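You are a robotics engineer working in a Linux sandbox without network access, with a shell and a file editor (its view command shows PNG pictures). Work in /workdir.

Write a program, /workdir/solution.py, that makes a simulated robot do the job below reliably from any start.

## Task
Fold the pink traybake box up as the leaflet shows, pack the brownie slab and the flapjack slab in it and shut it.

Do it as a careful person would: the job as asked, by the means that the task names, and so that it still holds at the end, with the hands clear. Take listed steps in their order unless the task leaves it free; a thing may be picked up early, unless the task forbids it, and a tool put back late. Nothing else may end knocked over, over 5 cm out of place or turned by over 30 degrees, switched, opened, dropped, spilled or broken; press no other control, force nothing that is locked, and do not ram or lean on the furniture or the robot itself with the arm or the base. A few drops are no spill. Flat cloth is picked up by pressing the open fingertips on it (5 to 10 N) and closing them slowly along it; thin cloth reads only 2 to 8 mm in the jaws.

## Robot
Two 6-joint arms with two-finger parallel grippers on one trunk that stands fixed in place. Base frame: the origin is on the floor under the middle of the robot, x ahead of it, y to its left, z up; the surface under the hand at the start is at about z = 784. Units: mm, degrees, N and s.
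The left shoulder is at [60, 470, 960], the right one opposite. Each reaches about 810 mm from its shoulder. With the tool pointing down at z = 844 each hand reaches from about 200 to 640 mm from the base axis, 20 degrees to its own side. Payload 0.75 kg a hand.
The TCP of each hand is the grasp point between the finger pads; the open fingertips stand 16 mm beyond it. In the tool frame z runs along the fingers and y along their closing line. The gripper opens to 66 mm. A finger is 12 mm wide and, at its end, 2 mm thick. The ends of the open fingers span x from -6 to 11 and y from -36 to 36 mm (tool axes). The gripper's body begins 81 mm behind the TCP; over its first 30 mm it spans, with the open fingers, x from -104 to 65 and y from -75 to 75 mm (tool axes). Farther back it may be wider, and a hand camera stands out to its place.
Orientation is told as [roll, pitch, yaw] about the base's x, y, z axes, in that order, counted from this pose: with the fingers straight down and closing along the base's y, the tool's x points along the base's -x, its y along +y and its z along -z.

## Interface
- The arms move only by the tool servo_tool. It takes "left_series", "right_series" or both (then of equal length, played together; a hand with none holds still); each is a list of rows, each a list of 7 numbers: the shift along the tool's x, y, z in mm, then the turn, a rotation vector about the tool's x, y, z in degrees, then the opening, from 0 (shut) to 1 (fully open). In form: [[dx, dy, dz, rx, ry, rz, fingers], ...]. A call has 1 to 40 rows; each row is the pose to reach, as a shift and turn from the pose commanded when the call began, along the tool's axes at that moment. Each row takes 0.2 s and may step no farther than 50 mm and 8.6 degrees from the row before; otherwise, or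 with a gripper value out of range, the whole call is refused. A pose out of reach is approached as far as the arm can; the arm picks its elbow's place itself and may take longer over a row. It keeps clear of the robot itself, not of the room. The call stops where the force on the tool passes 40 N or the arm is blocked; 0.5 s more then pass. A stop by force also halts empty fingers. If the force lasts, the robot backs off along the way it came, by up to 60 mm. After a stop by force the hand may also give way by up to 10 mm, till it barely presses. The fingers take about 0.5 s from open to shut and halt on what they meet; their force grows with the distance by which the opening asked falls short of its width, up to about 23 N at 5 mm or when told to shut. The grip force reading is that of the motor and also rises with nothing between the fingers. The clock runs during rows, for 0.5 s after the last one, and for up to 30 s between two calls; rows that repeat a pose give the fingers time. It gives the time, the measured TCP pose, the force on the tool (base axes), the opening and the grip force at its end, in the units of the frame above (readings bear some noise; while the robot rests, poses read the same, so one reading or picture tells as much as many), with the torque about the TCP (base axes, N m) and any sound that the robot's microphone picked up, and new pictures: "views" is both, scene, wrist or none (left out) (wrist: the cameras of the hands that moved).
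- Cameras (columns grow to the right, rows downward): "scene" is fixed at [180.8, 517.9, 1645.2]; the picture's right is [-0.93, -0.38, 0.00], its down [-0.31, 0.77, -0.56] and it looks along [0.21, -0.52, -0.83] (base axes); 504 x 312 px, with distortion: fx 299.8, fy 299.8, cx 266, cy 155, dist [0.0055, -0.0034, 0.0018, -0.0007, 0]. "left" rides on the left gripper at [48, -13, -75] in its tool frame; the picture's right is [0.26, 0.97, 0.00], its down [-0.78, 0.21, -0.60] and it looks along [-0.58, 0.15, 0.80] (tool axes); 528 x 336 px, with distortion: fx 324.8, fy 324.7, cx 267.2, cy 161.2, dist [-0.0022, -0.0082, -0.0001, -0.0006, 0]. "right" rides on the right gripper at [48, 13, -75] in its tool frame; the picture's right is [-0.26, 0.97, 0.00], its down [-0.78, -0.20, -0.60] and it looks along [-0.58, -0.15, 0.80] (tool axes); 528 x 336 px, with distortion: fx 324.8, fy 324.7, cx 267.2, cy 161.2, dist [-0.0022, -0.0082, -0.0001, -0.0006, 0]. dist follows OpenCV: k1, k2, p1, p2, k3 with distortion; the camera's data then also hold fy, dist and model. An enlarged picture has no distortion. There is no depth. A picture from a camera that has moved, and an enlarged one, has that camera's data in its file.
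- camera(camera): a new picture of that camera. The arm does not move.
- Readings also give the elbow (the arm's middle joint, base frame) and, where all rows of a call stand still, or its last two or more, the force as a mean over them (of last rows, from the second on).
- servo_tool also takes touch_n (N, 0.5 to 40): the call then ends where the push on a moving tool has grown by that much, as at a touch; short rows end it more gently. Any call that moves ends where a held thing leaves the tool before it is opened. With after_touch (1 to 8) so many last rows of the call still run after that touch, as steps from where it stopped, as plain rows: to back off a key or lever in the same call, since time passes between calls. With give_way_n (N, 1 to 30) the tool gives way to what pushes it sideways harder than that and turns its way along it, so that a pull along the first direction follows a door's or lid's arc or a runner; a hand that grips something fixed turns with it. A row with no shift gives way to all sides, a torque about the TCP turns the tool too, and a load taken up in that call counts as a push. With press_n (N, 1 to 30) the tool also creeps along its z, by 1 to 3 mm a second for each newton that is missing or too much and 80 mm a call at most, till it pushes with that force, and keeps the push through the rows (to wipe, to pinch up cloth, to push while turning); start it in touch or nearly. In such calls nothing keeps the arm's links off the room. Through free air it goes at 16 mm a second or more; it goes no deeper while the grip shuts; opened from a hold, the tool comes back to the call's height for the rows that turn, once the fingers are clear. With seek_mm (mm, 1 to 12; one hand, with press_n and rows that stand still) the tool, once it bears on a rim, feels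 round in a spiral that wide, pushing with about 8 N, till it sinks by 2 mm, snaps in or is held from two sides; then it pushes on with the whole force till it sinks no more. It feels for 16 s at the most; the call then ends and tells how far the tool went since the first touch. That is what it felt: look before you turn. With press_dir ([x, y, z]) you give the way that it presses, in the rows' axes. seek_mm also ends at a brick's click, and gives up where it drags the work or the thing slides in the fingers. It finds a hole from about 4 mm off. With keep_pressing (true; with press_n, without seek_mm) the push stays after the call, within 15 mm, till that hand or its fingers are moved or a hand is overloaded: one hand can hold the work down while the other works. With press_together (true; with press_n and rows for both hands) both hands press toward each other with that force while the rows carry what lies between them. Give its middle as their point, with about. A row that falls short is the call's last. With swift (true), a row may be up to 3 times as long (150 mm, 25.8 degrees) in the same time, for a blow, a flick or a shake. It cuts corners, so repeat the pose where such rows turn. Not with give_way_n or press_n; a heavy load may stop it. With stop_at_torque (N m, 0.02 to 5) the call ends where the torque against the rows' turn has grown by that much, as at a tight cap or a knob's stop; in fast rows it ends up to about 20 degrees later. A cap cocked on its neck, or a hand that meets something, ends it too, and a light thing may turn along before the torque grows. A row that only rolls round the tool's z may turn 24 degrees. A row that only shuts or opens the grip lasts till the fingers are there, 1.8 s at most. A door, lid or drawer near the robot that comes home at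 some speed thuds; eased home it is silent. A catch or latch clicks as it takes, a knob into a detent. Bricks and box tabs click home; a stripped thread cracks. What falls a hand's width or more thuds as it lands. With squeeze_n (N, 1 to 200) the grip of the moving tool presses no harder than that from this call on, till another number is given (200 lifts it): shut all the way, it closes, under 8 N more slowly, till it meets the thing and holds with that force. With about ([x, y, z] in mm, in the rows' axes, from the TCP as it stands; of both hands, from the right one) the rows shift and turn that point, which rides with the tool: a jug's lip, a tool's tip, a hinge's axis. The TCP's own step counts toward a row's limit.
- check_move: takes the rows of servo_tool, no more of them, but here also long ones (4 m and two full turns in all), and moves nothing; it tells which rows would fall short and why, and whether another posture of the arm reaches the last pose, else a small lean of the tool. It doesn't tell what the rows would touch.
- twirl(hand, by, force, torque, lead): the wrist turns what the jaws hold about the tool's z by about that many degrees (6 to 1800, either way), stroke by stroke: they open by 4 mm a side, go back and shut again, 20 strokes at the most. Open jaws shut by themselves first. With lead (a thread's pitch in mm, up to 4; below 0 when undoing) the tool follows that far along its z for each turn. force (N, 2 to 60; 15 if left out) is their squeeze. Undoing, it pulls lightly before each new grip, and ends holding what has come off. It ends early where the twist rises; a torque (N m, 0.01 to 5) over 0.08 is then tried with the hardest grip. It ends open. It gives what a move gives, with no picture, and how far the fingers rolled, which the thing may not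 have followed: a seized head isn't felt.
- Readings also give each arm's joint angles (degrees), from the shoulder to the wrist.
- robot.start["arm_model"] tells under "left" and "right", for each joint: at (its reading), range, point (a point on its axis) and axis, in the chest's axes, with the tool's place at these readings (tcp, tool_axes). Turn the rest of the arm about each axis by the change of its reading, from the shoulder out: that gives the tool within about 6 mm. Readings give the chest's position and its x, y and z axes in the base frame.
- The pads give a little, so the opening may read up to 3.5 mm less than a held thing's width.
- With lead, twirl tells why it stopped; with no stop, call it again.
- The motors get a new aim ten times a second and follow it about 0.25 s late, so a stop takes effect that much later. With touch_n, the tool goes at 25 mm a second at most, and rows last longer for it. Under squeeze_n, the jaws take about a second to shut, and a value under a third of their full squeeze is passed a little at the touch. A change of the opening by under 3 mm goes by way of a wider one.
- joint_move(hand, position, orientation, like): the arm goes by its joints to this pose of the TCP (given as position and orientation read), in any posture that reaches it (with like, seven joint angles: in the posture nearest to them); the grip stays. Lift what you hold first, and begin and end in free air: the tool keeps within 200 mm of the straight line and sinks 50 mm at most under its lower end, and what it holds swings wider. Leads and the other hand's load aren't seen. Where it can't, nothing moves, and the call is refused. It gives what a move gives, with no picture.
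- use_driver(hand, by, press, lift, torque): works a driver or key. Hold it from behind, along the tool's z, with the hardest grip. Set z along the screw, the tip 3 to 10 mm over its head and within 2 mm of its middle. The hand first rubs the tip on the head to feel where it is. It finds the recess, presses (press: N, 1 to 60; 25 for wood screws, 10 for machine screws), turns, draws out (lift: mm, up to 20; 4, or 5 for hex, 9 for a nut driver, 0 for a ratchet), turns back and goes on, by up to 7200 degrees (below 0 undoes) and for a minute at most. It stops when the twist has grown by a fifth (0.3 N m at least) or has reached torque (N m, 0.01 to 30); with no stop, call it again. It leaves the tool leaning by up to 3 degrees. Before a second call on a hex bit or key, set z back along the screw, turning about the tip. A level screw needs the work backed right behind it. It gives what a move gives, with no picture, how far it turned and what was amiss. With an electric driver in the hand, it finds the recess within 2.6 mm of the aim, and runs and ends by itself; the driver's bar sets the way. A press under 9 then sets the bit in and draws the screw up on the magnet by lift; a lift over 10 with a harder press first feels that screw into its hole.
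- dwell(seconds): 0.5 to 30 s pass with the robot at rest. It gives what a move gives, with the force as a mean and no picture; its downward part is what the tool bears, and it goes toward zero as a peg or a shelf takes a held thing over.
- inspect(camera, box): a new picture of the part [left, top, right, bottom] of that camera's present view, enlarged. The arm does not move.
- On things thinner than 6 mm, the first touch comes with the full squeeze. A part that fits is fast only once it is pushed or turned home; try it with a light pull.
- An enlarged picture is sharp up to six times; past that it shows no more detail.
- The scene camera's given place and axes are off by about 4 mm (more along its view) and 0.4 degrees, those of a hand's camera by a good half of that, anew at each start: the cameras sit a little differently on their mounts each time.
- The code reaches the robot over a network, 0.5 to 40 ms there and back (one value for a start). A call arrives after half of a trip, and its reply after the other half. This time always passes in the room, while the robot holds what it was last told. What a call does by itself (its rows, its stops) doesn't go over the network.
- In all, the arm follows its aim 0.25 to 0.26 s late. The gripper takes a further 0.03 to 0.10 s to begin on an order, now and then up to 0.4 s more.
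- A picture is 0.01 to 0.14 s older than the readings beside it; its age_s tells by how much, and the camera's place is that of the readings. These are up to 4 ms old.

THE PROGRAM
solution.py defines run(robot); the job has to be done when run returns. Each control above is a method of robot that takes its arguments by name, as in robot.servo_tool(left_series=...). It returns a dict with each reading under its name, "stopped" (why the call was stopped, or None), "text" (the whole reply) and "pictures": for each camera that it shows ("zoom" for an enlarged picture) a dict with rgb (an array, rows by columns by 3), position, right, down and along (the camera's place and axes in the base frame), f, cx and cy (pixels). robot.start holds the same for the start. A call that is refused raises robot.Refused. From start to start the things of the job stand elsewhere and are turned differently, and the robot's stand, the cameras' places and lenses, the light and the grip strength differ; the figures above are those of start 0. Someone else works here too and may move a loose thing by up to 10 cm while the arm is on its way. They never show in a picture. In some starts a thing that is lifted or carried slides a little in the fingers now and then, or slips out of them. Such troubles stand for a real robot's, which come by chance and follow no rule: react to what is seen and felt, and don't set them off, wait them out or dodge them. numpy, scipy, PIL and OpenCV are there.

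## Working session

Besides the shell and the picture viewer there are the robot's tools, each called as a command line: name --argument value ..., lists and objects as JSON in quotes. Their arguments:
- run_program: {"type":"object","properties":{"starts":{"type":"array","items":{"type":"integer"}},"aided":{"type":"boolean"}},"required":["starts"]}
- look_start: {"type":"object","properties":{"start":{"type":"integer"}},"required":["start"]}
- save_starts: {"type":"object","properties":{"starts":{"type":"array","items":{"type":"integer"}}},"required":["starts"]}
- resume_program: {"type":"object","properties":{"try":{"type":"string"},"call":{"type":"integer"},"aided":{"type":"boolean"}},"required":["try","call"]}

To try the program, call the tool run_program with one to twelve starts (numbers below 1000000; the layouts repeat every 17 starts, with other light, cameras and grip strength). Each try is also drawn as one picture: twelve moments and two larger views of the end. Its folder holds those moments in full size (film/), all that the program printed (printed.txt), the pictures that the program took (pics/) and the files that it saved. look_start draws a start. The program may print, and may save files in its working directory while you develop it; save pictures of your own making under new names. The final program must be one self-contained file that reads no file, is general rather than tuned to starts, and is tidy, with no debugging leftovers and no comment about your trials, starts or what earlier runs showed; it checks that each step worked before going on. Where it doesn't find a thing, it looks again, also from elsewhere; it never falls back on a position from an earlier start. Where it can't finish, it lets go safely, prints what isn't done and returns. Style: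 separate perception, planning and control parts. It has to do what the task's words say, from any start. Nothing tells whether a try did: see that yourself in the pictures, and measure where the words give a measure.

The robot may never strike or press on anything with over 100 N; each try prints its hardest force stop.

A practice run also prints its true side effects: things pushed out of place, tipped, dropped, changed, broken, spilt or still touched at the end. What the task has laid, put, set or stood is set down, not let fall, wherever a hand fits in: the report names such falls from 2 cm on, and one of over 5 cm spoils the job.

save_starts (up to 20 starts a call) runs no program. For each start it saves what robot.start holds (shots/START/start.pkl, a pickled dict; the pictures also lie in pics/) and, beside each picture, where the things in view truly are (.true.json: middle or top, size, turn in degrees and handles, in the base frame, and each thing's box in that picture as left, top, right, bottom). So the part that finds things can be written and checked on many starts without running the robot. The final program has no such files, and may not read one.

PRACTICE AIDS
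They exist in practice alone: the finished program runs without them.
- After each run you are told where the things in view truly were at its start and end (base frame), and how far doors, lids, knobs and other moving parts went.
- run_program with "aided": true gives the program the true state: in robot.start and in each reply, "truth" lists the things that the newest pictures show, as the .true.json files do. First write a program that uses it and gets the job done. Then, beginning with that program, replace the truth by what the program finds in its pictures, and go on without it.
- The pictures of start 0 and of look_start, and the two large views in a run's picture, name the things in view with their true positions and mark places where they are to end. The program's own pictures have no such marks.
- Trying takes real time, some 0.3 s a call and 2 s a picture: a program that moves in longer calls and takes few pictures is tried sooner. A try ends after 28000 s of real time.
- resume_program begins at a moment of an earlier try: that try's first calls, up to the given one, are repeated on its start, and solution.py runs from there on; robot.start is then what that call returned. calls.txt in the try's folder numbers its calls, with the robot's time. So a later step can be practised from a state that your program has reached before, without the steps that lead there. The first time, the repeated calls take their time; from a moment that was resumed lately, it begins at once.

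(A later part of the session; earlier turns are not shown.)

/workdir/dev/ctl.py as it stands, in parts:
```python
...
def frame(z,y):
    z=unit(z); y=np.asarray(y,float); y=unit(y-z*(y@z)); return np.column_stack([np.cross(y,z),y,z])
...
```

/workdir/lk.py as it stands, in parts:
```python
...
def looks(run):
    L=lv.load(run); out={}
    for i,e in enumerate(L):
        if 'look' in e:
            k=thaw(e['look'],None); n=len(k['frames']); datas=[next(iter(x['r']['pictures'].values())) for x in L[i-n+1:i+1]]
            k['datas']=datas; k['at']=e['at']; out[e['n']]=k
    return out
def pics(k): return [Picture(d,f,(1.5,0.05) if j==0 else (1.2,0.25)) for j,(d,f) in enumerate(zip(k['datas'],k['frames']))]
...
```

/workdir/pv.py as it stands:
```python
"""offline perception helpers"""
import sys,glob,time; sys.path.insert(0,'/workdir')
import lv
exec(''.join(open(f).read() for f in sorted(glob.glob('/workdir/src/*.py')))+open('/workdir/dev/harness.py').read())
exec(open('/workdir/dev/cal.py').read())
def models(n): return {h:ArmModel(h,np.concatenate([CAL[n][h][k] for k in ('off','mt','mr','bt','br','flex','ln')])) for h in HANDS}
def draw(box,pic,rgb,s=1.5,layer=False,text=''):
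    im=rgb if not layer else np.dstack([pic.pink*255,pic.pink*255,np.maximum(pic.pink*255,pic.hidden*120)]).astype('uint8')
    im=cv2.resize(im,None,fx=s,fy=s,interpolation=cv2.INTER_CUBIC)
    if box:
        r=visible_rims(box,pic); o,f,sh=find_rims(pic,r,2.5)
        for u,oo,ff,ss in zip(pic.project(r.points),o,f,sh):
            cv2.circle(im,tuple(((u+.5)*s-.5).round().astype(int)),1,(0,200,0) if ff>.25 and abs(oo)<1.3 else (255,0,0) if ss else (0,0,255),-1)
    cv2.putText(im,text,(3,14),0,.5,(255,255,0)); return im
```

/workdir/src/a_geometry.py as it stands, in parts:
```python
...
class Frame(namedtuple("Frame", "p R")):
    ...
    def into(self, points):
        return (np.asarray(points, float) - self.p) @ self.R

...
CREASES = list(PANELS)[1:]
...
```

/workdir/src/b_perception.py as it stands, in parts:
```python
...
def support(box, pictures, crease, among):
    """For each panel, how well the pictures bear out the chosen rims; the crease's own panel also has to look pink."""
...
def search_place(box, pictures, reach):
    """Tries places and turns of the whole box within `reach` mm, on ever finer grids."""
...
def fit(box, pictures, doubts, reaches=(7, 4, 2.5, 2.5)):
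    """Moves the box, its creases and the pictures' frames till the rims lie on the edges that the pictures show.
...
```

```bash
cd /workdir; cat lk.py; cat dev/harness.py; cat dev/x5.py; cat mk.py
```

```text
"""lk.py RUN N [N...] : redo a logged look offline and draw prior / result / truth"""
from pv import *
def looks(run):
    L=lv.load(run); out={}
    for i,e in enumerate(L):
        if 'look' in e:
            k=thaw(e['look'],None); n=len(k['frames']); datas=[next(iter(x['r']['pictures'].values())) for x in L[i-n+1:i+1]]
            k['datas']=datas; k['at']=e['at']; out[e['n']]=k
    return out
def pics(k): return [Picture(d,f,(1.5,0.05) if j==0 else (1.2,0.25)) for j,(d,f) in enumerate(zip(k['datas'],k['frames']))]
if __name__=='__main__':
    K=looks(sys.argv[1]); ims=[]
    for n in map(int,[a for a in sys.argv[2:] if a[0]!='-']):
        k=K[n]; P=pics(k); r=follow_likeliest(k.get('boxes',[k['box']]),P,k['changed'])
        print(n,k['at'],k['changed'],r and (r.matched.sum(),r.shown.sum()))
        for c in CREASES:
            t=k['true'].angles[c] if k['true'] else 0
            if abs(t)>2 or abs(k['box'].angles[c])>2 or r and abs(r.box.angles[c])>2: print('   %s prior %.0f got %s true %.0f'%(short(c),k['box'].angles[c],r and round(r.box.angles[c]),t),end=';')
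        print()
        for d,p in zip(k['datas'],P):
            ims.append(draw(r.box if r and '-t' not in sys.argv else k['true'] or k['box'],p,d['rgb'],0.85,'-l' in sys.argv,str(n)))
    lv.tile(ims,3 if len(ims)!=4 else 2)


# ---------------- dev harness ----------------
from scipy.optimize import least_squares
import pickle, base64, zlib, sys, traceback
np.set_printoptions(precision=1, suppress=True, linewidth=200)
LOG = []; CKPT = {}
def hand_distance(points, gap): return np.min([finger_distance(points, gap, side) for side in (1, -1)] + [s.distance(points) for s in PALM], 0)
def freeze(x):
    if isinstance(x, Proxy): return ('@robot',)
    if isinstance(x, tuple) and hasattr(x, '_fields'): return ('@nt', type(x).__name__, [freeze(v) for v in x])
    if isinstance(x, dict): return {k: freeze(v) for k, v in x.items() if k not in ('pictures', 'truth')}
    if isinstance(x, list): return [freeze(v) for v in x]
    if type(x).__name__ in globals() and hasattr(x, '__dict__'): return ('@ob', type(x).__name__, freeze(x.__dict__))
    return x
def thaw(x, robot):
    if isinstance(x, tuple) and x and isinstance(x[0], str):
        if x[0] == '@robot': return robot
        if x[0] == '@nt': return globals()[x[1]](*[thaw(v, robot) for v in x[2]])
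        if x[0] == '@ob':
            o = object.__new__(globals()[x[1]]); o.__dict__.update(thaw(x[2], robot)); return o
    if isinstance(x, dict): return {k: thaw(v, robot) for k, v in x.items()}
    if isinstance(x, list): return [thaw(v, robot) for v in x]
    return x
def tname(n): return n.replace('pink traybake box ', '').replace('pink traybake box', 'base').replace('left', 'near').replace('right', 'far').replace('lid ', '')
def short(n): return ''.join(w[0] for w in n.split()).upper() if n not in ('flap', 'front wall') else n[:2].upper()
CENTRE = {'base': (0, 0), 'near front ear': (-111, -102.7), 'far front ear': (111, -102.7), 'near back ear': (-111, 102.6), 'far back ear': (111, 102.6), 'inner wall': (0, -171.8), 'wall top': (0, -139.1), 'front wall': (0, -106.2), 'near side': (-111.1, 0), 'far side': (111.1, 0), 'near wing': (-99.4, 210.7), 'far wing': (99.4, 210.7), 'back wall': (0, 106.2), 'lid': (0, 207.3), 'flap': (0, 303.5)}
def true_state(truth, old):
    T = {tname(t['name']): t for t in truth}
    ang = {n: T[n]['now'] if n in T and 'now' in T[n] else old.get(n, 0.) for n in PANELS if n != 'base'}
    F = panel_frames(ang); ns = [n for n in CENTRE if n in T]
    if len(ns) < 3: return None, ang, T
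    a = np.array([complex(*F[n].out([*CENTRE[n], 1.4])[:2]) for n in ns]); b = np.array([complex(*T[n]['centre'][:2]) for n in ns])
    r = np.sum((b - b.mean()) * np.conj(a - a.mean())); r /= abs(r); c = b.mean() - r * a.mean()
    x = [c.real, c.imag, np.degrees(np.angle(r))]
    miss = [n for n in ang if n not in T and any(PANELS[m].parent == n or PANELS.get(PANELS[m].parent or 'base').parent == n for m in ns)]
    if miss:
        def res(v):
            F = panel_frames({**ang, **dict(zip(miss, v[3:]))}); B = Frame.on_table(*v[:3])
            return np.r_[np.concatenate([B.out(F[n].out([*CENTRE[n], 1.4])) - T[n]['centre'] for n in ns]), 0.01 * (v[3:] - [ang[n] for n in miss])]
        x = least_squares(res, x + [ang[n] for n in miss]).x; ang.update(zip(miss, x[3:]))
    return Frame.on_table(*x[:3]), ang, T
def pose_text(f): return '(%.0f %.0f %.1f)' % (*f.p[:2], f.yaw)
class Proxy:
    def __init__(s, robot, n): s._r = robot; s.n = n; s.start = robot.start; s.Refused = robot.Refused; s.job = None; s.tag = ''; s.truth = {}
    def __getattr__(s, name):
        def call(**kw):
            r = getattr(s._r, name)(**kw); s.n += 1
            if name not in ('camera', 'inspect'): s.truth = {}
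            s.truth.update({t['name']: t for t in r.get('truth') or [] if r.get('pictures')})
            LOG.append({'n': s.n, 'tag': s.tag, 'call': name, 'kw': kw, 'r': dict(r), 'at': where()})
            if r.get('heard'): print('  SOUND', s.n, r['heard'])
            if r.get('stopped') or 'out of reach' in r.get('text', ''): print('  STOP', s.n, where(), [l[:110] for l in r['text'].split('\n') if 'reach' in l or 'stopped' in l])
            return r
        return call
def where(): return '/'.join([f.name for f in traceback.extract_stack() if f.name in vars(Job) or f.name in ('stroke', 'hold', 'grip_wall', 'hover', 'rise', 'back_off', 'settle')][-3:])
def truth_now(job):
    tr = list(job.rig.robot.truth.values())
    if not tr: return None, None, {}
    box, ang, T = true_state(tr, job.__dict__.setdefault('true_angles', {})); job.true_angles = ang
    return box and job.__dict__.get('gauge', Frame(np.zeros(3), np.eye(3))).times(box), ang, T
def peek(job):
    old = dict(job.__dict__.get('true_angles', {})); job.eyes.scene(job.frame.out(box_corners(job.angles))); box, ang, T = truth_now(job)
    if box: print('  %d peek %s %s' % (job.rig.robot.n, pose_text(box), ' '.join('%s=%.0f' % (short(n), a) for n, a in ang.items() if abs(a - old.get(n, 0)) > 1)))
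_follow = follow; _likeliest = follow_likeliest; JOB = []
def follow_likeliest(boxes, pictures, changed):
    frames = [p.frame for p in pictures]; r = _likeliest(boxes, pictures, changed); box = boxes[-1]
    if not JOB or 'find_blank' in where(): return r
    job = JOB[0]; old = dict(job.__dict__.get('true_angles', {})); tb, ang, T = truth_now(job); n = job.rig.robot.n
    LOG[-1]['look'] = freeze(dict(box=box, boxes=boxes, frames=frames, changed=changed, true=(tb and Box(tb, ang)), got=r and r.box))
    if not r: print('  %d LOST' % n); return Fit(Box(tb, {c: ang[c] if c in T else box.angles[c] for c in CREASES}), 0, 0, 0) if USE_TRUTH and tb else r
    f, a = r.box; sd = dict(zip(CREASES, np.sqrt(np.diag(r.covariance))[3:])); o = ''
    if tb:
        e = np.r_[(f.p - tb.p)[:2], wrap(f.yaw - tb.yaw)]
        if np.abs(e * (1, 1, 2)).max() > 2.5: o += ' ERR%s' % e
        for c in CREASES:
            if c in changed[-1:] or abs(ang[c] - old.get(c, 0)) > 3 or (abs(a[c] - ang[c]) > 5 and c not in job.fixed and c in T and (c in changed or abs(a[c] - box.angles[c]) > 2)):
                o += ' %s=%.0f%s' % (short(c), ang[c], '' if c in T else '?') + ('(%+.0f~%.0f)' % (a[c] - ang[c], sd[c]) if abs(a[c] - ang[c]) > 2.5 and c not in job.fixed else '')
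    else: o += ''.join(' %s=%.0f~%.0f' % (short(c), a[c], sd[c]) for c in CREASES if c in changed or abs(a[c] - box.angles[c]) > 4)
    if r.matched.sum() < 0.65 * r.shown.sum(): o += ' poor%d/%d' % (r.matched.sum(), r.shown.sum())
    if off_place(f, job.__dict__.get('told', Frame.on_table(0, 0, 0))) > 0.5: o = ' ' + pose_text(f) + o; job.told = f
    if o: print('  %d %s%s' % (n, where().split('/')[-1][:8], o))
    if USE_TRUTH and tb: r = r._replace(box=Box(f if np.abs(e * (1, 1, 2)).max() < 4 else tb, {c: ang[c] if c in T and abs(ang[c] - a[c]) > 4 else a[c] for c in CREASES}))
    return r
_calibrate = calibrate
def calibrate(views, blanks, models):
    m, b, v = _calibrate(views, blanks, models)
    if JOB:
        job = JOB[0]; job.__dict__.pop('gauge', None); tb = truth_now(job)[0]
        if tb: job.gauge = b[-1].frame.times(tb.inverse())
        print('  cal %d+%d/%d' % (*[sum(x.hand == h for x in v) for h in HANDS], len(views)), pose_text(b[-1].frame), tb and np.r_[(b[-1].frame.p - tb.p)[:2], b[-1].frame.yaw - tb.yaw])
        LOG[-1]['cal'] = freeze(dict(models=m, blanks=b))
    return m, b, v
_follow_slab = follow_slab; _find_slab = find_slab
def follow_slab(picture, name, slab): return told_slab(picture, name, slab, _follow_slab(picture, name, slab))
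def find_slab(picture, name, box): return told_slab(picture, name, box, _find_slab(picture, name, box))
def told_slab(picture, name, slab, f):
    if JOB:
        job = JOB[0]; t = job.rig.robot.truth.get(name + ' slab'); LOG[-1]['slab'] = freeze(dict(frame=picture.frame, name=name, slab=slab, got=f))
        o = 'none' if not f else pose_text(job.frame.inverse().times(f))
        if t and f:
            g = job.gauge.times(Frame(np.array(t['centre']) - 9 * EZ, about_z(t['yaw'] - 90))); e = np.r_[f.p - g.p, wrap(f.yaw - g.yaw, 180)]
            if np.abs(e).max() > 2.5 or t.get('tilt', 0) > 3: o += ' ERR%s tilt %s' % (e, t.get('tilt'))
            elif 'set_down' not in where(): return f
        print('  %d %s %s %s' % (job.rig.robot.n, where().split('/')[-1][:8], name[0], o))
    return f
_move = Rig.move
TRACE = []
def noisy_move(rig, left=None, right=None, **k):
    n = max(len(left or []), len(right or [])); job = JOB[0]
    if n > 1 and not DRY and where().split('/')[-1] in TRACE and 'swing' not in {f.name for f in traceback.extract_stack()}:
        for i in range(n):
            _move(rig, left and [left[min(i, len(left) - 1)]], right and [right[min(i, len(right) - 1)]], **k)
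            for h, p in zip(HANDS, (left, right)):
                a = rig.arms[h]
                if p: print('  %s%s e%s' % (h[0], job.frame.into(a.tips.p).round().astype(int), ((a.tips.p - a.pose.p) @ job.frame.R).round().astype(int)), end='')
            peek(job)
        return
    _move(rig, left, right, **k)
    if DRY: return
    LOG[-1]['arms'] = {h: dict(p=job.frame.into(a.tips.p), e=(a.tips.p - a.pose.p) @ job.frame.R, F=a.pose.force @ job.frame.R, w=a.width) for (h, a), p in zip(rig.arms.items(), (left, right)) if p}
    for h, a in LOG[-1]['arms'].items():
        if np.abs(a['e']).max() > VERBOSE and a['p'][2] < 140: print('  %d %s %s %s err %s w%.0f' % (rig.robot.n, where().split('/')[-1][:8], h[0], a['p'].round().astype(int), a['e'].round().astype(int), a['w']))
Rig.move = noisy_move
Job.raise_lid = Job.raise_back
USE_TRUTH = False; DRY = False; VERBOSE = 12; BLOB = None
ALL = 'survey square_up start_creases fold_sides fold_ears right_sides raise_front lock_front start_lid_creases raise_back pack fold_lid_panels raise_lid shut back_off'.split(); STEPS = ALL
def run(robot):
    so = sys.stdout
    if not DRY: sys.stdout = open('out.txt', 'w', 1)
    try:
        if BLOB:
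            n, st = pickle.loads(zlib.decompress(base64.b64decode(BLOB))); rb = Proxy(robot, n); job = thaw(st, rb); job.eyes.rig = job.rig; job.__dict__.setdefault('creased', set())
            if 'fixed' not in job.__dict__: job.fixed = LOCKED if job.__dict__.pop('locked') else {}; job.angles.update(job.fixed)
        else:
            rb = Proxy(robot, 0); job = Job(rb)
        JOB[:] = [job]
        for step in STEPS:
            name = step if isinstance(step, str) else step.__name__; rb.tag = name
            print('==', name, rb.n, 't%.0f' % job.rig.reply['clock'])
            getattr(job, step)() if isinstance(step, str) else step(job)
            if not DRY: v = job.views; job.views = []; CKPT[name] = (rb.n, freeze(job)); job.views = v
        print('== end', rb.n, 't%.0f' % job.rig.reply['clock'])
    except Exception as e:
        print('EXC', repr(e), [(f.name, f.lineno) for f in traceback.extract_tb(e.__traceback__)][1:])
        if not DRY: peek(job)
    finally:
        if not DRY: pickle.dump(LOG, open('log.pkl', 'wb')); pickle.dump(CKPT, open('ckpt.pkl', 'wb')); sys.stdout.close(); sys.stdout = so
STEPS=ALL[ALL.index('start_lid_creases'):] if BLOB else ALL
_wait=Rig.wait
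def wait(rig,s):
    _wait(rig,s)
    if s>=3 and JOB[0].locked and not DRY: peek(JOB[0])
Rig.wait=wait
"""mk.py EXP.py [RUN STEP] : build a dev solution.py (optionally resuming after STEP of RUN)"""
import sys,glob,pickle,base64,zlib,numpy as np
s=''.join(open(f).read() for f in sorted(glob.glob('/workdir/src/*.py')))+open('/workdir/dev/harness.py').read()
if len(sys.argv)>2:
    r=sys.argv[2].split('_')+['*']; d=glob.glob('/workdir/runs/%03d_start%s'%(int(r[0]),r[1]))[0]; c=pickle.load(open(d+'/ckpt.pkl','rb'))[sys.argv[3]]
    s+='BLOB=%r\n'%base64.b64encode(zlib.compress(pickle.dumps(c))); print('resume',d.split('/')[-1],'call',c[0])
open('/workdir/solution.py','w').write(s+open(sys.argv[1]).read()); compile(s,'s','exec')
```

```bash
cd /workdir; python3 lk.py 75_88 577 | cut -c1-600; cat pv.py | head -40
```

```text
577 shut/press_lid ['back wall', 'lid', 'flap'] (np.int64(403), np.float64(455.0))
   FR prior 90 got 91 true 90;   WT prior 90 got 90 true 89;   IW prior 90 got 90 true 90;   BW prior 90 got 89 true 88;   L prior 90 got 84 true 94;   FL prior 90 got 74 true 86;   NS prior 90 got 90 true 90;   NW prior 94 got 94 true 95;   NFE prior 90 got 90 true 90;   NBE prior 86 got 84 true 90;   FS prior 90 got 91 true 89;   FW prior 96 got 96 true 96;   FFE prior 90 got 90 true 90;   FBE prior 87 got 87 true 90;
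"""offline perception helpers"""
import sys,glob,time; sys.path.insert(0,'/workdir')
import lv
exec(''.join(open(f).read() for f in sorted(glob.glob('/workdir/src/*.py')))+open('/workdir/dev/harness.py').read())
exec(open('/workdir/dev/cal.py').read())
def models(n): return {h:ArmModel(h,np.concatenate([CAL[n][h][k] for k in ('off','mt','mr','bt','br','flex','ln')])) for h in HANDS}
def draw(box,pic,rgb,s=1.5,layer=False,text=''):
    im=rgb if not layer else np.dstack([pic.pink*255,pic.pink*255,np.maximum(pic.pink*255,pic.hidden*120)]).astype('uint8')
    im=cv2.resize(im,None,fx=s,fy=s,interpolation=cv2.INTER_CUBIC)
    if box:
        r=visible_rims(box,pic); o,f,sh=find_rims(pic,r,2.5)
        for u,oo,ff,ss in zip(pic.project(r.points),o,f,sh):
            cv2.circle(im,tuple(((u+.5)*s-.5).round().astype(int)),1,(0,200,0) if ff>.25 and abs(oo)<1.3 else (255,0,0) if ss else (0,0,255),-1)
    cv2.putText(im,text,(3,14),0,.5,(255,255,0)); return im
```

View /workdir/pics/m.png

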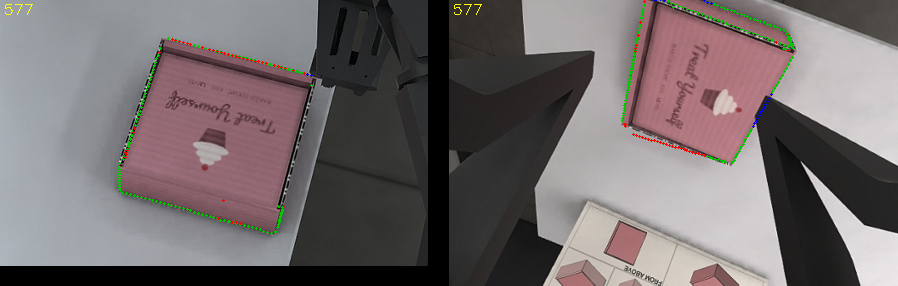

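```bash
cd /workdir; cat > t/shut1.py <<'E'
import sys; sys.path.insert(0,"/workdir")
from lk import *
for run in sys.argv[1:]:
    K=looks(run)
    for n,k in K.items():
        if not k['at'].endswith('press_lid'): continue
        P=pics(k); box=search_place(k['box'],P,15)
        print(run,n,'true',k['true'] and round(k['true'].angles['lid']))
        for j,p in enumerate(P):
            print('   pic',j,np.round(box.frame.into(p.frame.p)),[ (a,round(sum(support(box._replace(angles={**box.angles,'lid':a}),[p],'lid',slice(None)).values()),1)) for a in (72,76,79.5,83,86.5,90,93.5,97)])
        o=[]
        for a in (72,76,80,84,87,90,94):
            b=box._replace(angles={**box.angles,'lid':a,'back wall':88.5})
            r=fit(b,[copy(p) for p in P],np.r_[6,6,3,[0.1 if c=='lid' else 2 for c in CREASES]])
            o.append('%d:%d/%d'%(a,r.matched.sum(),r.shown.sum()))
        print('   ',*o)
E
python3 t/shut1.py 75_88 75_85 75_87 75_89 | sed 's/np.float64//g'
```

```text
75_88 577 true 94
   pic 0 [ -82.  543. 1050.] [(72, (16.1)), (76, (21.5)), (79.5, (28.6)), (83, (63.0)), (86.5, (52.1)), (90, (46.9)), (93.5, (46.3)), (97, (46.3))]
   pic 1 [-151.    6.  346.] [(72, (36.0)), (76, (38.8)), (79.5, (41.7)), (83, (45.0)), (86.5, (54.1)), (90, (55.7)), (93.5, (54.9)), (97, (55.2))]
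    72:245/356 76:247/347 80:287/381 84:338/384 87:355/397 90:411/433 94:361/382
75_88 604 true 95
   pic 0 [-105.  538. 1050.] [(72, (19.3)), (76, (27.5)), (79.5, (36.7)), (83, (73.1)), (86.5, (62.0)), (90, (56.0)), (93.5, (55.4)), (97, (55.4))]
   pic 1 [-155.   -1.  347.] [(72, (28.1)), (76, (29.6)), (79.5, (33.6)), (83, (38.4)), (86.5, (48.4)), (90, (52.9)), (93.5, (52.2)), (97, (52.1))]
    72:280/436 76:255/363 80:262/355 84:398/485 87:373/444 90:374/407 94:377/403
75_88 631 true 95
   pic 0 [-130.  536. 1050.] [(72, (28.8)), (76, (32.5)), (79.5, (40.9)), (83, (71.1)), (86.5, (66.7)), (90, (59.3)), (93.5, (59.3)), (97, (64.1))]
   pic 1 [-156.   -0.  346.] [(72, (35.2)), (76, (37.3)), (79.5, (41.3)), (83, (46.5)), (86.5, (53.5)), (90, (57.3)), (93.5, (56.0)), (97, (56.0))]
    72:314/447 76:319/444 80:329/435 84:430/489 87:414/455 90:463/491 94:448/473
75_85 592 true 94
   pic 0 [-319.  855.  862.] [(72, (19.5)), (76, (20.9)), (79.5, (25.8)), (83, (34.7)), (86.5, (64.5)), (90, (59.2)), (93.5, (58.0)), (97, (58.1))]
   pic 1 [-150.   11.  343.] [(72, (9.1)), (76, (12.5)), (79.5, (13.6)), (83, (17.3)), (86.5, (23.3)), (90, (26.4)), (93.5, (25.4)), (97, (25.4))]
    72:281/413 76:285/403 80:291/401 84:392/517 87:390/443 90:409/433 94:375/398
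75_87 591 true 94
   pic 0 [-399. -372.  764.] [(72, (36.0)), (76, (40.8)), (79.5, (43.2)), (83, (48.9)), (86.5, (56.4)), (90, (59.5)), (93.5, (59.1)), (97, (59.1))]
   pic 1 [-148.    4.  342.] [(72, (29.7)), (76, (33.4)), (79.5, (36.2)), (83, (40.2)), (86.5, (47.2)), (90, (49.8)), (93.5, (49.8)), (97, (49.5))]
    72:291/396 76:290/376 80:296/373 84:298/365 87:355/406 90:406/426 94:352/367
75_89 576 true 94
   pic 0 [-405.  596. 1321.] [(72, (8.0)), (76, (16.5)), (79.5, (17.8)), (83, (27.9)), (86.5, (35.5)), (90, (31.6)), (93.5, (31.2)), (97, (31.0))]
   pic 1 [-146.    6.  339.] [(72, (23.6)), (76, (26.5)), (79.5, (30.3)), (83, (34.0)), (86.5, (43.8)), (90, (50.1)), (93.5, (49.4)), (97, (49.4))]
    72:204/302 76:208/298 80:211/298 84:237/298 87:250/303 90:341/361 94:279/296
```

```bash
cd /workdir; cat src/c_planning.py
```

```text
# =============================================================================
# Planning
# =============================================================================

class Pose(namedtuple("Pose", "p R gap force", defaults=(OPEN, np.zeros(3)))):
    """Where the fingertips' midpoint is, the tool's axes, the opening, and the force that the hand is to exert."""

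    def placed(self, frame):
        return Pose(frame.out(self.p), frame.R @ self.R, self.gap, frame.R @ self.force)

    def shifted(self, x=0.0, y=0.0, z=0.0):
        return self._replace(p=self.p + (x, y, z))

    def at_height(self, z):
        return self.shifted(z=z - self.p[2])

    def opened(self, gap):
        return self._replace(gap=gap)

    def pressing(self, newtons):
        return self._replace(force=-newtons * EZ)

    def toward(self, other, t):
        return Pose(self.p + t * (other.p - self.p), self.R @ turn(t * turn_of(self.R.T @ other.R)),
                    self.gap + t * (other.gap - self.gap), self.force + t * (other.force - self.force))


def facing(camera, lean_x=0.0, lean_y=0.0):
    """Tool axes with the hand's camera at this bearing and the wrist leaning toward +x and +y by these angles."""
    return turn([-lean_y, lean_x, 0]) @ about_z(camera - 180) @ DOWN


def parked(hand):
    return Pose(vec(340, -430 * MIRROR[hand], TABLE_Z + 220), facing(180))


def within_reach(hand, pose, length=588, most=60):
    """A pose in the base frame, leaned toward the shoulder by as much as the arm's length needs."""
    R, axis = pose.R, unit(np.cross(pose.R[:, 2], pose.p - SHOULDER[hand]))
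    for lean in np.arange(0.5, most, 0.5):
        if np.linalg.norm(pose.p - (WRIST_TO_TCP + TIP[2]) * R[:, 2] - SHOULDER[hand]) < length:
            break
        R = turn(axis * lean) @ pose.R
    return pose._replace(R=R)


def ease(hand, pose):
    """The least margin, in mm or degrees, that a pose in the base frame leaves to the arm's limits and the stand."""
    tool = Frame(pose.p - pose.R @ TIP, pose.R)
    q = joints_for(hand, tool)
    palm = np.vstack([solid.points for solid in PALM]) @ pose.R.T + pose.p
    return min(595 - np.linalg.norm(tool.out(-WRIST_TO_TCP * EZ) - SHOULDER[hand]), q[4] - 12, 120 - q[4],
               135 - abs(q[3]), 160 - abs(q[5]), palm[:, 2].min() - TABLE_Z - 20,
               np.maximum(palm[:, 0] - STAND_FRONT, palm[:, 2] - STAND_TOP).min() - 10)


def finger_at(point, R, side, gap=OPEN):
    """The pose with the tip of one finger at a point."""
    return Pose(point - side * gap / 2 * R[:, 1], R, gap)


def resting_on(point, R, gap=0.0):
    """The pose with the fingertips over a point and their lowest corner at its height."""
    corners = np.vstack(hand_corners(gap)[:2]) @ R.T
    return Pose(vec(*point) - corners[:, 2].min() * EZ, R, gap)


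def against(name, angles, spot, R, gap, sides, push=0.0):
    """The pose in which the given fingers bear on the outside of a panel, their tips at or behind a spot of it."""
    frame = panel_frames(angles)[name]
    normal = frame.R[:, 2]
    pose = finger_at(frame.out([*spot, 0]), R, np.mean(sides), gap)
    ends = np.vstack([(FINGER.points[:4] + gap / 2 * EY) * (1, side, 1) for side in sides])
    pose = pose.shifted(*(-normal * frame.into(ends @ R.T + pose.p)[:, 2].max()))
    rim = frame.out(lifted(rim_points(PANELS[name].outline, 2.0), 0))
    back = np.arange(0, 40, 0.25)
    local = (rim - pose.p + back[:, None, None] * normal) @ R
    clear = np.min([finger_distance(local, gap, side) for side in sides], (0, 2)) >= 0
    return pose.shifted(*(-normal * back[np.argmax(clear)]))._replace(force=push * normal)


def spot_on(name, along, out):
    """The point of a flat panel at a place along its crease and a distance out from it."""
    panel = PANELS[name]
    return (panel.hinge + panel.outward * out + np.abs(np.cross(panel.outward, EZ)) * along)[:2]


def above(pose, height):
    """The pose raised or lowered till the hand's lowest corner is at a height."""
    return pose.at_height(height - (np.vstack(hand_corners(pose.gap)) @ pose.R[2]).min())


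def clear_height(angles, y_from, y_to):
    """How high a hand has to be to pass over the box, and the slabs, between two places."""
    corners = box_corners(angles)
    near = np.abs(corners[:, 1] - (y_from + y_to) / 2) < abs(y_to - y_from) / 2 + 110
    return corners[near, 2].max(initial=40) + 24


def vantage(y, height=150):
    """From here a hand's camera looks across the box."""
    return Pose(vec(-100, y, height), facing(180, 4))


def overview(model, x, y):
    """The pose in the base frame from which the right hand's camera looks down on a spot of the table."""
    R = facing(90, (400 - x) / 9, -32)
    return Pose(vec(x, y, TABLE_Z) - R @ model.mount.out(330 * EZ), R)


def viewpoints(model, blank, count, used):
    """Poses, as unlike each other and the used joint angles as may be, from which a hand sees corners of the blank."""
    hand, poses = model.hand, []
    corners = blank.out([(sx * x, y, 0) for sx in (1, -1) for x, y in ((85, -140), (95, 140), (75, 270))])
    for camera, lean_x, lean_y in product(range(0, 360, 45), (-22, 0, 25), (-5, 20, 45)):
        R = facing(camera, lean_x, -MIRROR[hand] * lean_y)
        for corner, distance in product(corners, (200, 270)):
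            pose = Pose(corner - R @ model.mount.out(distance * EZ), R)
            solid = np.vstack(hand_corners(OPEN)) @ R.T + pose.p
            in_free_air = solid[:, 2].min() > TABLE_Z + 75 and solid[:, 0].max() < 540 and pose.p[1] < 450
            off_the_robot = (np.linalg.norm((solid - SHOULDER[hand])[:, :2], axis=1).min() > 160
                             and MIRROR[hand] * (parked(OTHER[hand]).p[1] - pose.p[1]) > 240)
            if in_free_air and off_the_robot and ease(hand, pose) > 12:
                poses.append(pose)
    scale = vec(20, 20, 25, 45, 25, 70)
    joints = np.array([model.readings_for(pose) for pose in poses]).reshape(-1, 6) / scale
    taken, chosen = [q / scale for q in used], []
    for _ in range(min(count, len(poses))):
        chosen.append(np.argmax(np.linalg.norm(joints[:, None] - taken, axis=2).min(1)))
        taken.append(joints[chosen[-1]])
    return [poses[i] for i in sorted(chosen, key=lambda i: joints[i, 5])]


# ---- holding and moving the box ---------------------------------------------

HOLD_BASE = resting_on((0, -50, CARD), facing(-90, -4, -42))
HOLD_FRONT_WALL = {side: resting_on((-55 * sx, -130, CARD), facing(180, 0, -40)) for side, sx in SIDES.items()}
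HOLD_TRAY = resting_on((0, 27, CARD), facing(135, 0, 8))
HOLD_BACK_WALL = resting_on((0, 104, CARD), facing(135, 0, 20))
HOLD_LID = resting_on((0, 147, CARD), facing(180, -8, -23))
WALL_GRIP = Pose(vec(-4, -73, 34), facing(180, -20), 0.0)


def glide(start, goal, count):
    """Level frames that lead from one to another."""
    return [Frame(start.p + t * (goal.p - start.p), about_z(start.yaw + t * wrap(goal.yaw - start.yaw)))
            for t in np.linspace(0, 1, count)]


def drag_path(hand, spot, frames):
    """Poses in the base frame that keep the shut fingertips on a spot of the box as it is dragged."""
    R = facing(135, 0, 8) if hand == "left" else facing(200, -15, -30)
    points = [frame.out((*spot, CARD)) for frame in frames]
    return [resting_on(point, within_reach(hand, Pose(point, R), 575).R) for point in points]


def off_place(frame, goal):
    """How far the box is from where the hands work best; up to 1 is good."""
    return np.abs(np.r_[(frame.p - goal.p)[:2] / (10, 14), wrap(frame.yaw - goal.yaw) / 4]).max()


def work_place(y_range, front, slabs):
    """The place nearest to the right arm at which the box, reaching `front` mm that way, keeps clear of the slabs."""
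    x = 397
    corners = np.vstack([slab.out(SLAB_CORNERS) for slab in slabs] + [np.zeros((0, 3))])
    in_the_way = np.abs(corners[:, 0] - x) < 105
    return Frame.on_table(x, np.clip(corners[in_the_way, 1].max(initial=-1e3) + front + 8, *y_range), 0)


# ---- folding ----------------------------------------------------------------

# Where a panel's free edge is taken: along its crease and out from it, and the bearing of the hand's camera.
EDGES = {"near side": (0, 59.2, 90), "far side": (0, 59.2, 90), "inner wall": (-12, 55.6, 180), "lid": (0, 143.1, 180),
         "near wing": (224, 51.3, 90), "far wing": (224, 51.3, 90), "flap": (0, 49.6, 180)}
Stroke = namedtuple("Stroke", "entry path back")


class Pinch:
    """Lifts a flat panel: one fingertip stands inside the crease, the other grips the free edge, the hand rolls."""

    START_ROLL = -2.5  # sets the outer fingertip a card's thickness lower than the inner one

    def __init__(self, name):
        along, width, camera = EDGES[name]
        self.outward = PANELS[name].outward
        self.upright = facing(camera)
        self.inner_side = -np.sign(self.upright[:, 1] @ self.outward)
        self.foot = vec(*spot_on(name, along, (width - OPEN) / 2), CARD)
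        self.end_roll = 32 if name == "inner wall" else 27

    def pose(self, roll=START_ROLL, gap=OPEN):
        R = turn(np.cross(self.outward, EZ) * roll) @ self.upright
        return finger_at(self.foot + self.outward * (OPEN - gap) / 2, R, self.inner_side, gap)

    def closing(self):
        """A slow roll takes the load off the outer fingertip, so that it slides up to the edge before it lifts."""
        rolls = np.r_[[self.START_ROLL] * 3, np.linspace(self.START_ROLL, 0, 10)]
        return [self.pose(roll).opened(35) for roll in rolls]

    def rolling(self, gap):
        return [self.pose(roll, gap).opened(35) for roll in np.linspace(2, self.end_roll, 10)]


def blend(*stages, step=10.0):
    """Sets of crease angles that lead through the given ones in small steps."""
    out = [stages[0]]
    for goal in stages[1:]:
        start = out[-1]
        count = int(np.ceil(max(abs(goal[name] - start[name]) for name in goal) / step))
        out += [{**start, **{name: start[name] + (goal[name] - start[name]) * i / count for name in goal}}
                for i in range(1, count + 1)]
    return out


def scoop(name, angles, stages, leans, push, free_at, aside=0.0):
    """One finger slips under a raised free edge, carries the panel through stages of crease angles and comes back."""
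    along, width, camera = EDGES[name]
    outward = PANELS[name].outward
    axes = [facing(camera, *lean) for lean in np.linspace(*leans, len(stages))]
    side = np.sign(axes[0][:, 1] @ outward)
    slopes = [slope(name, stage) for stage in stages]
    path = [against(name, stage, spot_on(name, along + aside, width - 11), R, OPEN, [side], force)
            for stage, R, force in zip(stages, axes, np.broadcast_to(push, len(stages)))]
    first = np.clip(np.searchsorted(slopes, slope(name, angles) + 4), 1, len(path) - 3)
    edge = panel_frames(angles)[name].out([*spot_on(name, along + aside, width), 0])
    low = vec(edge[0], edge[1], max(2.5, edge[2] - 14))
    return Stroke([finger_at(low + outward * reach, axes[first - 1], side) for reach in (11, -4)], path[first:],
                  path[np.searchsorted(slopes, free_at):][::-1])


def side_fold(name, angles, to):
    sx = PANELS[name].outward[0]
    stages = blend({name: 12}, {name: 132}, {name: to})
    push = np.interp([stage[name] for stage in stages], (132, 145), (4, 12))
    return scoop(name, angles, stages, [(20 * sx, 10 + 4 * sx)] * 2, push, 70, aside=54)


def side_nudge(name):
    """One finger sets a side wall upright that the folding of its ears has tipped outward."""
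    path = [against(name, {name: angle}, spot_on(name, 0, 46), facing(90, 0, 10), 50.0, [PANELS[name].outward[0]], push)
            for angle, push in ((66, 0), (84, 1), (94, 2))]
    return Stroke(path[:1], path[1:], path[:1])


def ear_nudge(name):
    """The shut fingertips set a back ear square again, so that the back wall can rise behind it."""
    wall, sx = PANELS[name].parent, np.sign(PANELS[name].outline[0, 0])
    path = [against(name, {wall: 90, name: angle}, spot_on(name, 104 * sx, 44), facing(180, 0, 32), 0.0, [1, -1], push)
            for angle, push in ((50, 0), (80, 0.5), (99, 1))]
    return Stroke(path[:1], path[1:], path[:1])


def ear_fold(name, angles, to):
    """One finger's inner face turns an ear in. It bears low on the ear, so that the side wall doesn't tip instead."""
    wall = PANELS[name].parent
    sx, sy = np.sign(PANELS[name].outline[0])
    start = min(angles[name], 75)
    stages = blend({wall: angles[wall], name: start - 14}, {wall: 85, name: max(start + 8, 10)},
                   {wall: 89, name: to}, step=12)
    camera = 180 - 90 * sx * sy
    side = np.sign(facing(camera)[0, 1] * sx)
    path = []
    for stage in stages:
        R = facing(camera + sx * sy * np.interp(stage[name], (0, 40, 140), (0, 40, 96)), 6 * sx, 9)
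        path.append(against(name, stage, spot_on(name, 99 * sx, 46), R, 56.0, [side], 1.5 * (stage[name] > start)))
    return Stroke(path[:1], path[1:], [pose for pose, stage in zip(path, stages) if stage[name] > 60][::-1])


def front_raise(angles):
    stages = blend(*(dict(zip(FRONT, stage)) for stage in ((0, 0, 12), (24, 9, 24), (88, 12, 24))), step=8)
    entry, path, back = scoop("inner wall", angles, stages, ((-3, -26), (-14, -50)), 2.0, 85)
    return Stroke(entry, path, back + [back[-1].shifted(y=-35, z=-8)])


def front_roll(angles):
    """One finger turns the inner wall over and down; the other comes down outside the front wall to keep it up."""
    def spot(name, wall, fold):
        frame = panel_frames(dict(zip(FRONT, (wall, fold / 2, fold / 2))))[name]
        return frame.out([*spot_on(name, -8, 42), 0]), frame.R[:, 2]

    raised, folded = angles["front wall"], angles["wall top"] + angles["inner wall"]
    if folded < 50:
        path = [finger_at(spot("inner wall", *stage)[0], facing(180, -10, -36), 1, 50.0)
                for stage in np.linspace((raised, folded), (82, max(folded, 34)), 4)]
        path.insert(0, path[0].shifted(*(-25 * spot("inner wall", raised, folded)[1])))
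    else:  # it has sprung open again, so the front wall has to be set upright first
        path = [finger_at(spot("front wall", wall, 0)[0], facing(180, -10, -50), -1)
                for wall in np.linspace(raised - 8, 88, 4)]
    for fold, wall, lean in ((52, 87, 36), (70, 88, 34), (90, 88, 28), (110, 88, 18), (130, 89, 8), (148, 90, -1)):
        if fold >= min(folded, 130):
            tip, inward = spot("inner wall", wall, fold)
            R = facing(180, np.interp(fold, (70, 148), (-10, -26)), -lean)
            gap = min((tip[1] + 77.9 + 40 * cos(wall)) / cos(lean), OPEN)
            path.append(finger_at(tip, R, 1, gap).pressing(-3 * inward[2]))
    return path


def wall_squeeze(lean, gap=0.0):
    """The jaws press the inner wall to the front wall; as they lean outward, they lift its tabs."""
    return Pose(vec(-8, -71.5, 27), facing(180, -34, lean), gap)


EDGE_PRESS = Pose(vec(56, -73.5, 64), facing(60, 16, 29), 0.0)  # the shut fingertips stand on the inner wall's top edge
TOP_PRESS = Pose(vec(0, -61, 62.5), facing(180, -6, -55), 0.0)  # the back of a finger lies across the wall top


def back_raise(angles):
    """One finger under the flap's edge takes the lid up, and with it the back wall."""
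    stages = blend(*(dict(zip(BACK, stage)) for stage in ((0, 0, 12), (1, 1, 20), (18, 20, 22), (90, 28, 22))), step=5)
    entry, path, back = scoop("flap", angles, stages, ((-4, 20), (-4, 50)), 0.8, 72)
    return Stroke(entry, path, back + [back[-1].shifted(y=45, z=40)])


# ---- packing ----------------------------------------------------------------

BERTH = {"brownie": Frame(vec(-27.5, 3, CARD), np.eye(3)), "flapjack": Frame(vec(26.5, 3, CARD), np.eye(3))}
Carry = namedtuple("Carry", "margin frames grip")


def slab_carry(slab, place, leans=(18, 24, 30), rolls=(0, -4, 4)):
    """The easiest way to carry a slab level: its margin, the frames on the way, and the hand's pose in them."""
    ways = []
    for flip in (0, 180):
        frames = glide(slab.times(Frame(np.zeros(3), about_z(flip))), place, 12)
        for camera, lean, roll in product((90, -90), leans, rolls):
            grip = resting_on((0, 2, 5), facing(camera, roll, -lean), SLAB[0])
            margin = min(ease("right", grip.shifted(z=z).placed(frame)) for frame in frames for z in (10, 60))
            merit = min(margin, 12) - abs(lean) / 30 - abs(roll) / 2 - abs(wrap(place.yaw - frames[0].yaw)) / 180
            ways.append((merit + 2 * (camera * lean > 0), Carry(margin, frames, grip)))
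    return max(ways, key=lambda way: way[0])[1]


def slab_fetch(slab, box, others):
    """The way to bring a slab that is hard to reach to a nearer place, clear of the box and the other slabs."""
    places = [Frame.on_table(*(slab.p + about_z(way)[:, 0] * length)[:2], slab.yaw)
              for way, length in product(range(0, 360, 15), (35, 70))]

    def cost(place):
        rim = place.out(lifted(rim_points(SLAB_CORNERS[:, :2], 10), 0))
        crowded = [np.abs(box.into(rim)[:, :2]) < 112] + [np.abs(other.into(rim)[:, :2]) < (43, 65) for other in others]
        return np.linalg.norm(place.p[:2] - (440, -170)) + 1000 * np.all(crowded, 2).any()

    return slab_carry(slab, min(places, key=cost), (-48, -36, -24, 0, 24, 36, 48), (0, -5, 5, -10, 10))


def sighting(grip):
    """The pose over a slab from which the hand's camera has it in view."""
    ray = grip.R @ (-0.2, 0, 1)
    return grip.opened(OPEN).shifted(z=26).shifted(*(55 * ray / ray[2]))


def slab_way(start, place, box):
    """Frames that take a slab to above a place: just over the other slab and, near the box, over its walls."""
    frames = glide(start, place, 12)
    heights = [80 if np.abs(box.into(frame.p)[:2]).max() < 160 else 28 for frame in frames]
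    return [Frame(vec(*frame.p[:2], TABLE_Z + max(heights[i:i + 2])), frame.R) for i, frame in enumerate(frames)]


def in_tray(box, slab):
    return bool(np.abs(box.into(slab.p)[:2]).max() < 70)


def in_berth(name, slab):
    """Whether a slab, in the box's frame, lies in its half of the tray, clear of where wings and flap come down."""
    corners = slab.out(SLAB_CORNERS) * (np.sign(BERTH[name].p[0]), 1, 1)
    return bool(np.all((corners > (-3, -59, -10)) & (corners < (70, 70, 10))))


# ---- shutting ---------------------------------------------------------------

def lid_laying(angles):
    """The shut fingertips take the lid, by a spot beside its crease, down to the table."""
    stages = blend(angles, {"back wall": 0, "lid": 0}, step=6)
    return [resting_on(panel_frames(stage)["lid"].out([*HOLD_LID.p[:2], CARD]), HOLD_LID.R) for stage in stages]


def wing_fold(name, angles, to):
    sx = PANELS[name].outward[0]
    return scoop(name, angles, blend({name: 10}, {name: to}), ((20 * sx, 4), (32 * sx, 17)), 4.0, 75, aside=10)


def flap_fold(name, angles, to):
    return scoop(name, angles, blend({name: 10}, {name: to}), [(0, 26)] * 2, 4.0, 45)


def flap_lift(angles):
    """The jaws hold the standing flap and lift the lid by it."""
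    path = []
    for stage in blend(angles, dict(zip(BACK, (30, 16, 50))), step=6):
        spot = panel_frames(stage)["flap"].out([*spot_on("flap", 0, 24), CARD / 2])
        path.append(Pose(spot, facing(180, 0, 90 - slope("flap", stage)), 0.0))
    return path


def lid_raise(angles):
    """The fingers come down on either side of the folded flap, and the outer one lifts the lid."""
    stages = blend(*(dict(zip(BACK, stage)) for stage in ((0, 8), (18, 24), (88, 26))), step=7)
    entry, path, back = scoop("lid", angles, stages, [(-4, 48)] * 2, 1.3, 62)
    beyond_flap = 20 + EDGES["flap"][1] * max(cos(slope("flap", angles)), 0)
    return Stroke([entry[0].shifted(y=beyond_flap), entry[1].shifted(y=-4)], path,
                  back + [back[-1].shifted(y=80, z=10)])


def lid_hold(lid, back=90.0, brace=0.0):
    """The upper finger bears on the lid; once that is well over, the lower one stands behind the back wall."""
    frame = panel_frames({"back wall": back, "lid": lid})["lid"]
    tip = frame.out([*spot_on("lid", 0, 59), 0])
    behind_wall = np.degrees(np.arccos(np.clip((79 - tip[1]) / OPEN, 0, 1)))
    lean = min(np.interp(back + lid, (50, 110, 150), (65, 52, 36)), behind_wall)
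    return finger_at(tip, facing(180, -4, lean), -1)._replace(
        force=np.interp(back + lid, (55, 110), (0, 3.6)) * frame.R[:, 2] - brace * EY)


def front_brace(push=0.0):
    return Pose(vec(0, -79.5, 50), facing(180, -6, -55), 0.0, push * EY)


def flap_tuck(lid, flap, push):
    """The shut fingertips bear on the flap, pushing toward the lid's crease so that the flap turns and not the lid."""
    angles = {"back wall": 90, "lid": lid, "flap": flap}
    pose = against("flap", angles, spot_on("flap", 0, 29), front_brace().R, 0.0, [1, -1])
    return pose._replace(force=push * unit(panel_frames(angles)["lid"].out(PANELS["lid"].hinge) - pose.p))
```

```bash
cd /workdir; sed -n '/^class Eyes/,$p' src/d_control.py; cat ed.py; for s in 85 86 87 89 90 96 98; do sed -n '/== shut/,$p' runs/075_start$s/out.txt | cut -c1-140; done
```

```text
class Eyes:
    """Takes pictures, each with its camera's true frame as far as that is known."""

    def __init__(self, rig):
        self.rig = rig
        self.cameras = {name: Camera(data, given_frame(data)) for name, data in rig.robot.start["pictures"].items()}
        self.given_scene_frame = self.cameras["scene"].frame

    def scene(self, points):
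        """The scene camera's picture, enlarged as far as it still shows the given points."""
        camera = self.cameras["scene"]
        pixels = np.clip(camera.project(points), 0, camera.size)
        size = camera.size * np.clip(((np.ptp(pixels, axis=0) + 16) / camera.size).max(), 0.17, 0.98)
        corner = np.clip((pixels.min(0) + pixels.max(0) - size) / 2, 0, camera.size - size)
        reply = self.rig.robot.inspect(camera="scene", box=[int(value) for value in (*corner, *(corner + size))])
        return Picture(reply["pictures"]["zoom"], camera.frame, (1.5, 0.05))

    def hand(self, hand, doubt=(1.2, 0.25)):
        arm = self.rig.arms[hand]
        return Picture(self.rig.robot.camera(camera=hand)["pictures"][hand], arm.model.camera(arm.joints), doubt)

    def all_showing(self, box):
        corners = box.frame.out(box_corners(box.angles))
        pictures = [self.scene(corners)]
        for hand, arm in self.rig.arms.items():
            camera = self.cameras[hand]
            camera.frame = arm.model.camera(arm.joints)
            pixels = camera.project(visible_rims(box, camera).points)
            free = camera.size * (1, 1 if arm.width > 20 else 0.4)
            if np.all((pixels > 0) & (pixels < free), 1).sum() > 25:
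                pictures.append(self.hand(hand))
        return pictures
def ed(f,*pairs):
    import glob
    p=glob.glob('/workdir/src/%s_*.py'%f)[0] if len(f)==1 else '/workdir/'+f
    s=open(p).read()
    for a,b in zip(pairs[::2],pairs[1::2]):
        if isinstance(a,tuple):
            i=s.index(a[0]); j=s.index(a[1],i+1) if a[1] else len(s); s=s[:i]+b+s[j:]
        else:
            assert a in s,('missing',a); s=s.replace(a,b)
    open(p,'w').write(s)
== shut 562 t1085
  575 lower_li BW=90 L=59 FL=55 NBE=90(-4~0) FBE=90(-4~4)
  582 peek (404 -39 0.2) BW=88 L=94
  590 peek (404 -39 0.2) FL=86
  592 press_li FL=86(+4~10)
== back_off 592 t1149
== end 593 t1154
== shut 568 t1100
  581 lower_li BW=90 L=60 FL=54 NBE=90(-4~0) FBE=90(-3~4)
  588 peek (401 -37 -0.3) BW=88 L=94 FL=85
  596 peek (401 -37 -0.3) 
  598 press_li FL=85(+5~10) FBE=90(-6~1)
== back_off 598 t1166
== end 599 t1171
== shut 560 t1089
  574 lower_li BW=90 L=60 FL=54(+4~1) NBE=90 FBE=90
  581 peek (401 -38 -0.0) BW=88 L=94 FL=85
  589 peek (401 -38 -0.0) 
  591 press_li FL=85(+5~10)
== back_off 591 t1154
== end 592 t1160
== shut 546 t1062
  559 lower_li BW=90 L=61 FL=55 NBE=90(-5~0) FBE=90(-4~4)
  566 peek (400 -36 -0.8) BW=88 L=94 FL=86
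  574 peek (400 -36 -0.8) 
  576 press_li FL=86(-25~1)
== back_off 576 t1126
== end 577 t1131
== shut 589 t1126
  602 lower_li BW=90 L=60 FL=54 NBE=90 FBE=90
  609 peek (401 -38 0.1) BW=88 L=94 FL=86
  617 peek (401 -38 0.1) 
  619 press_li FL=86(+4~10)
== back_off 619 t1192
== end 620 t1197
== shut 577 t1118
  590 lower_li BW=90 L=60 FL=54(+3~2) FBE=90
  597 peek (402 -41 -0.5) BW=88 L=94 FL=85
  605 peek (402 -41 -0.5) 
  607 press_li FL=85(+5~10)
== back_off 607 t1183
== end 608 t1189
== shut 555 t1086
  568 lower_li BW=90 L=59 FL=54 NBE=90(-4~0) FBE=90(-4~4)
  575 peek (398 -37 0.8) BW=88 L=94 FL=86
  583 peek (398 -37 0.8) 
  585 press_li FL=86(+4~10) FBE=90(-6~1)
== back_off 585 t1155
== end 586 t1160
```

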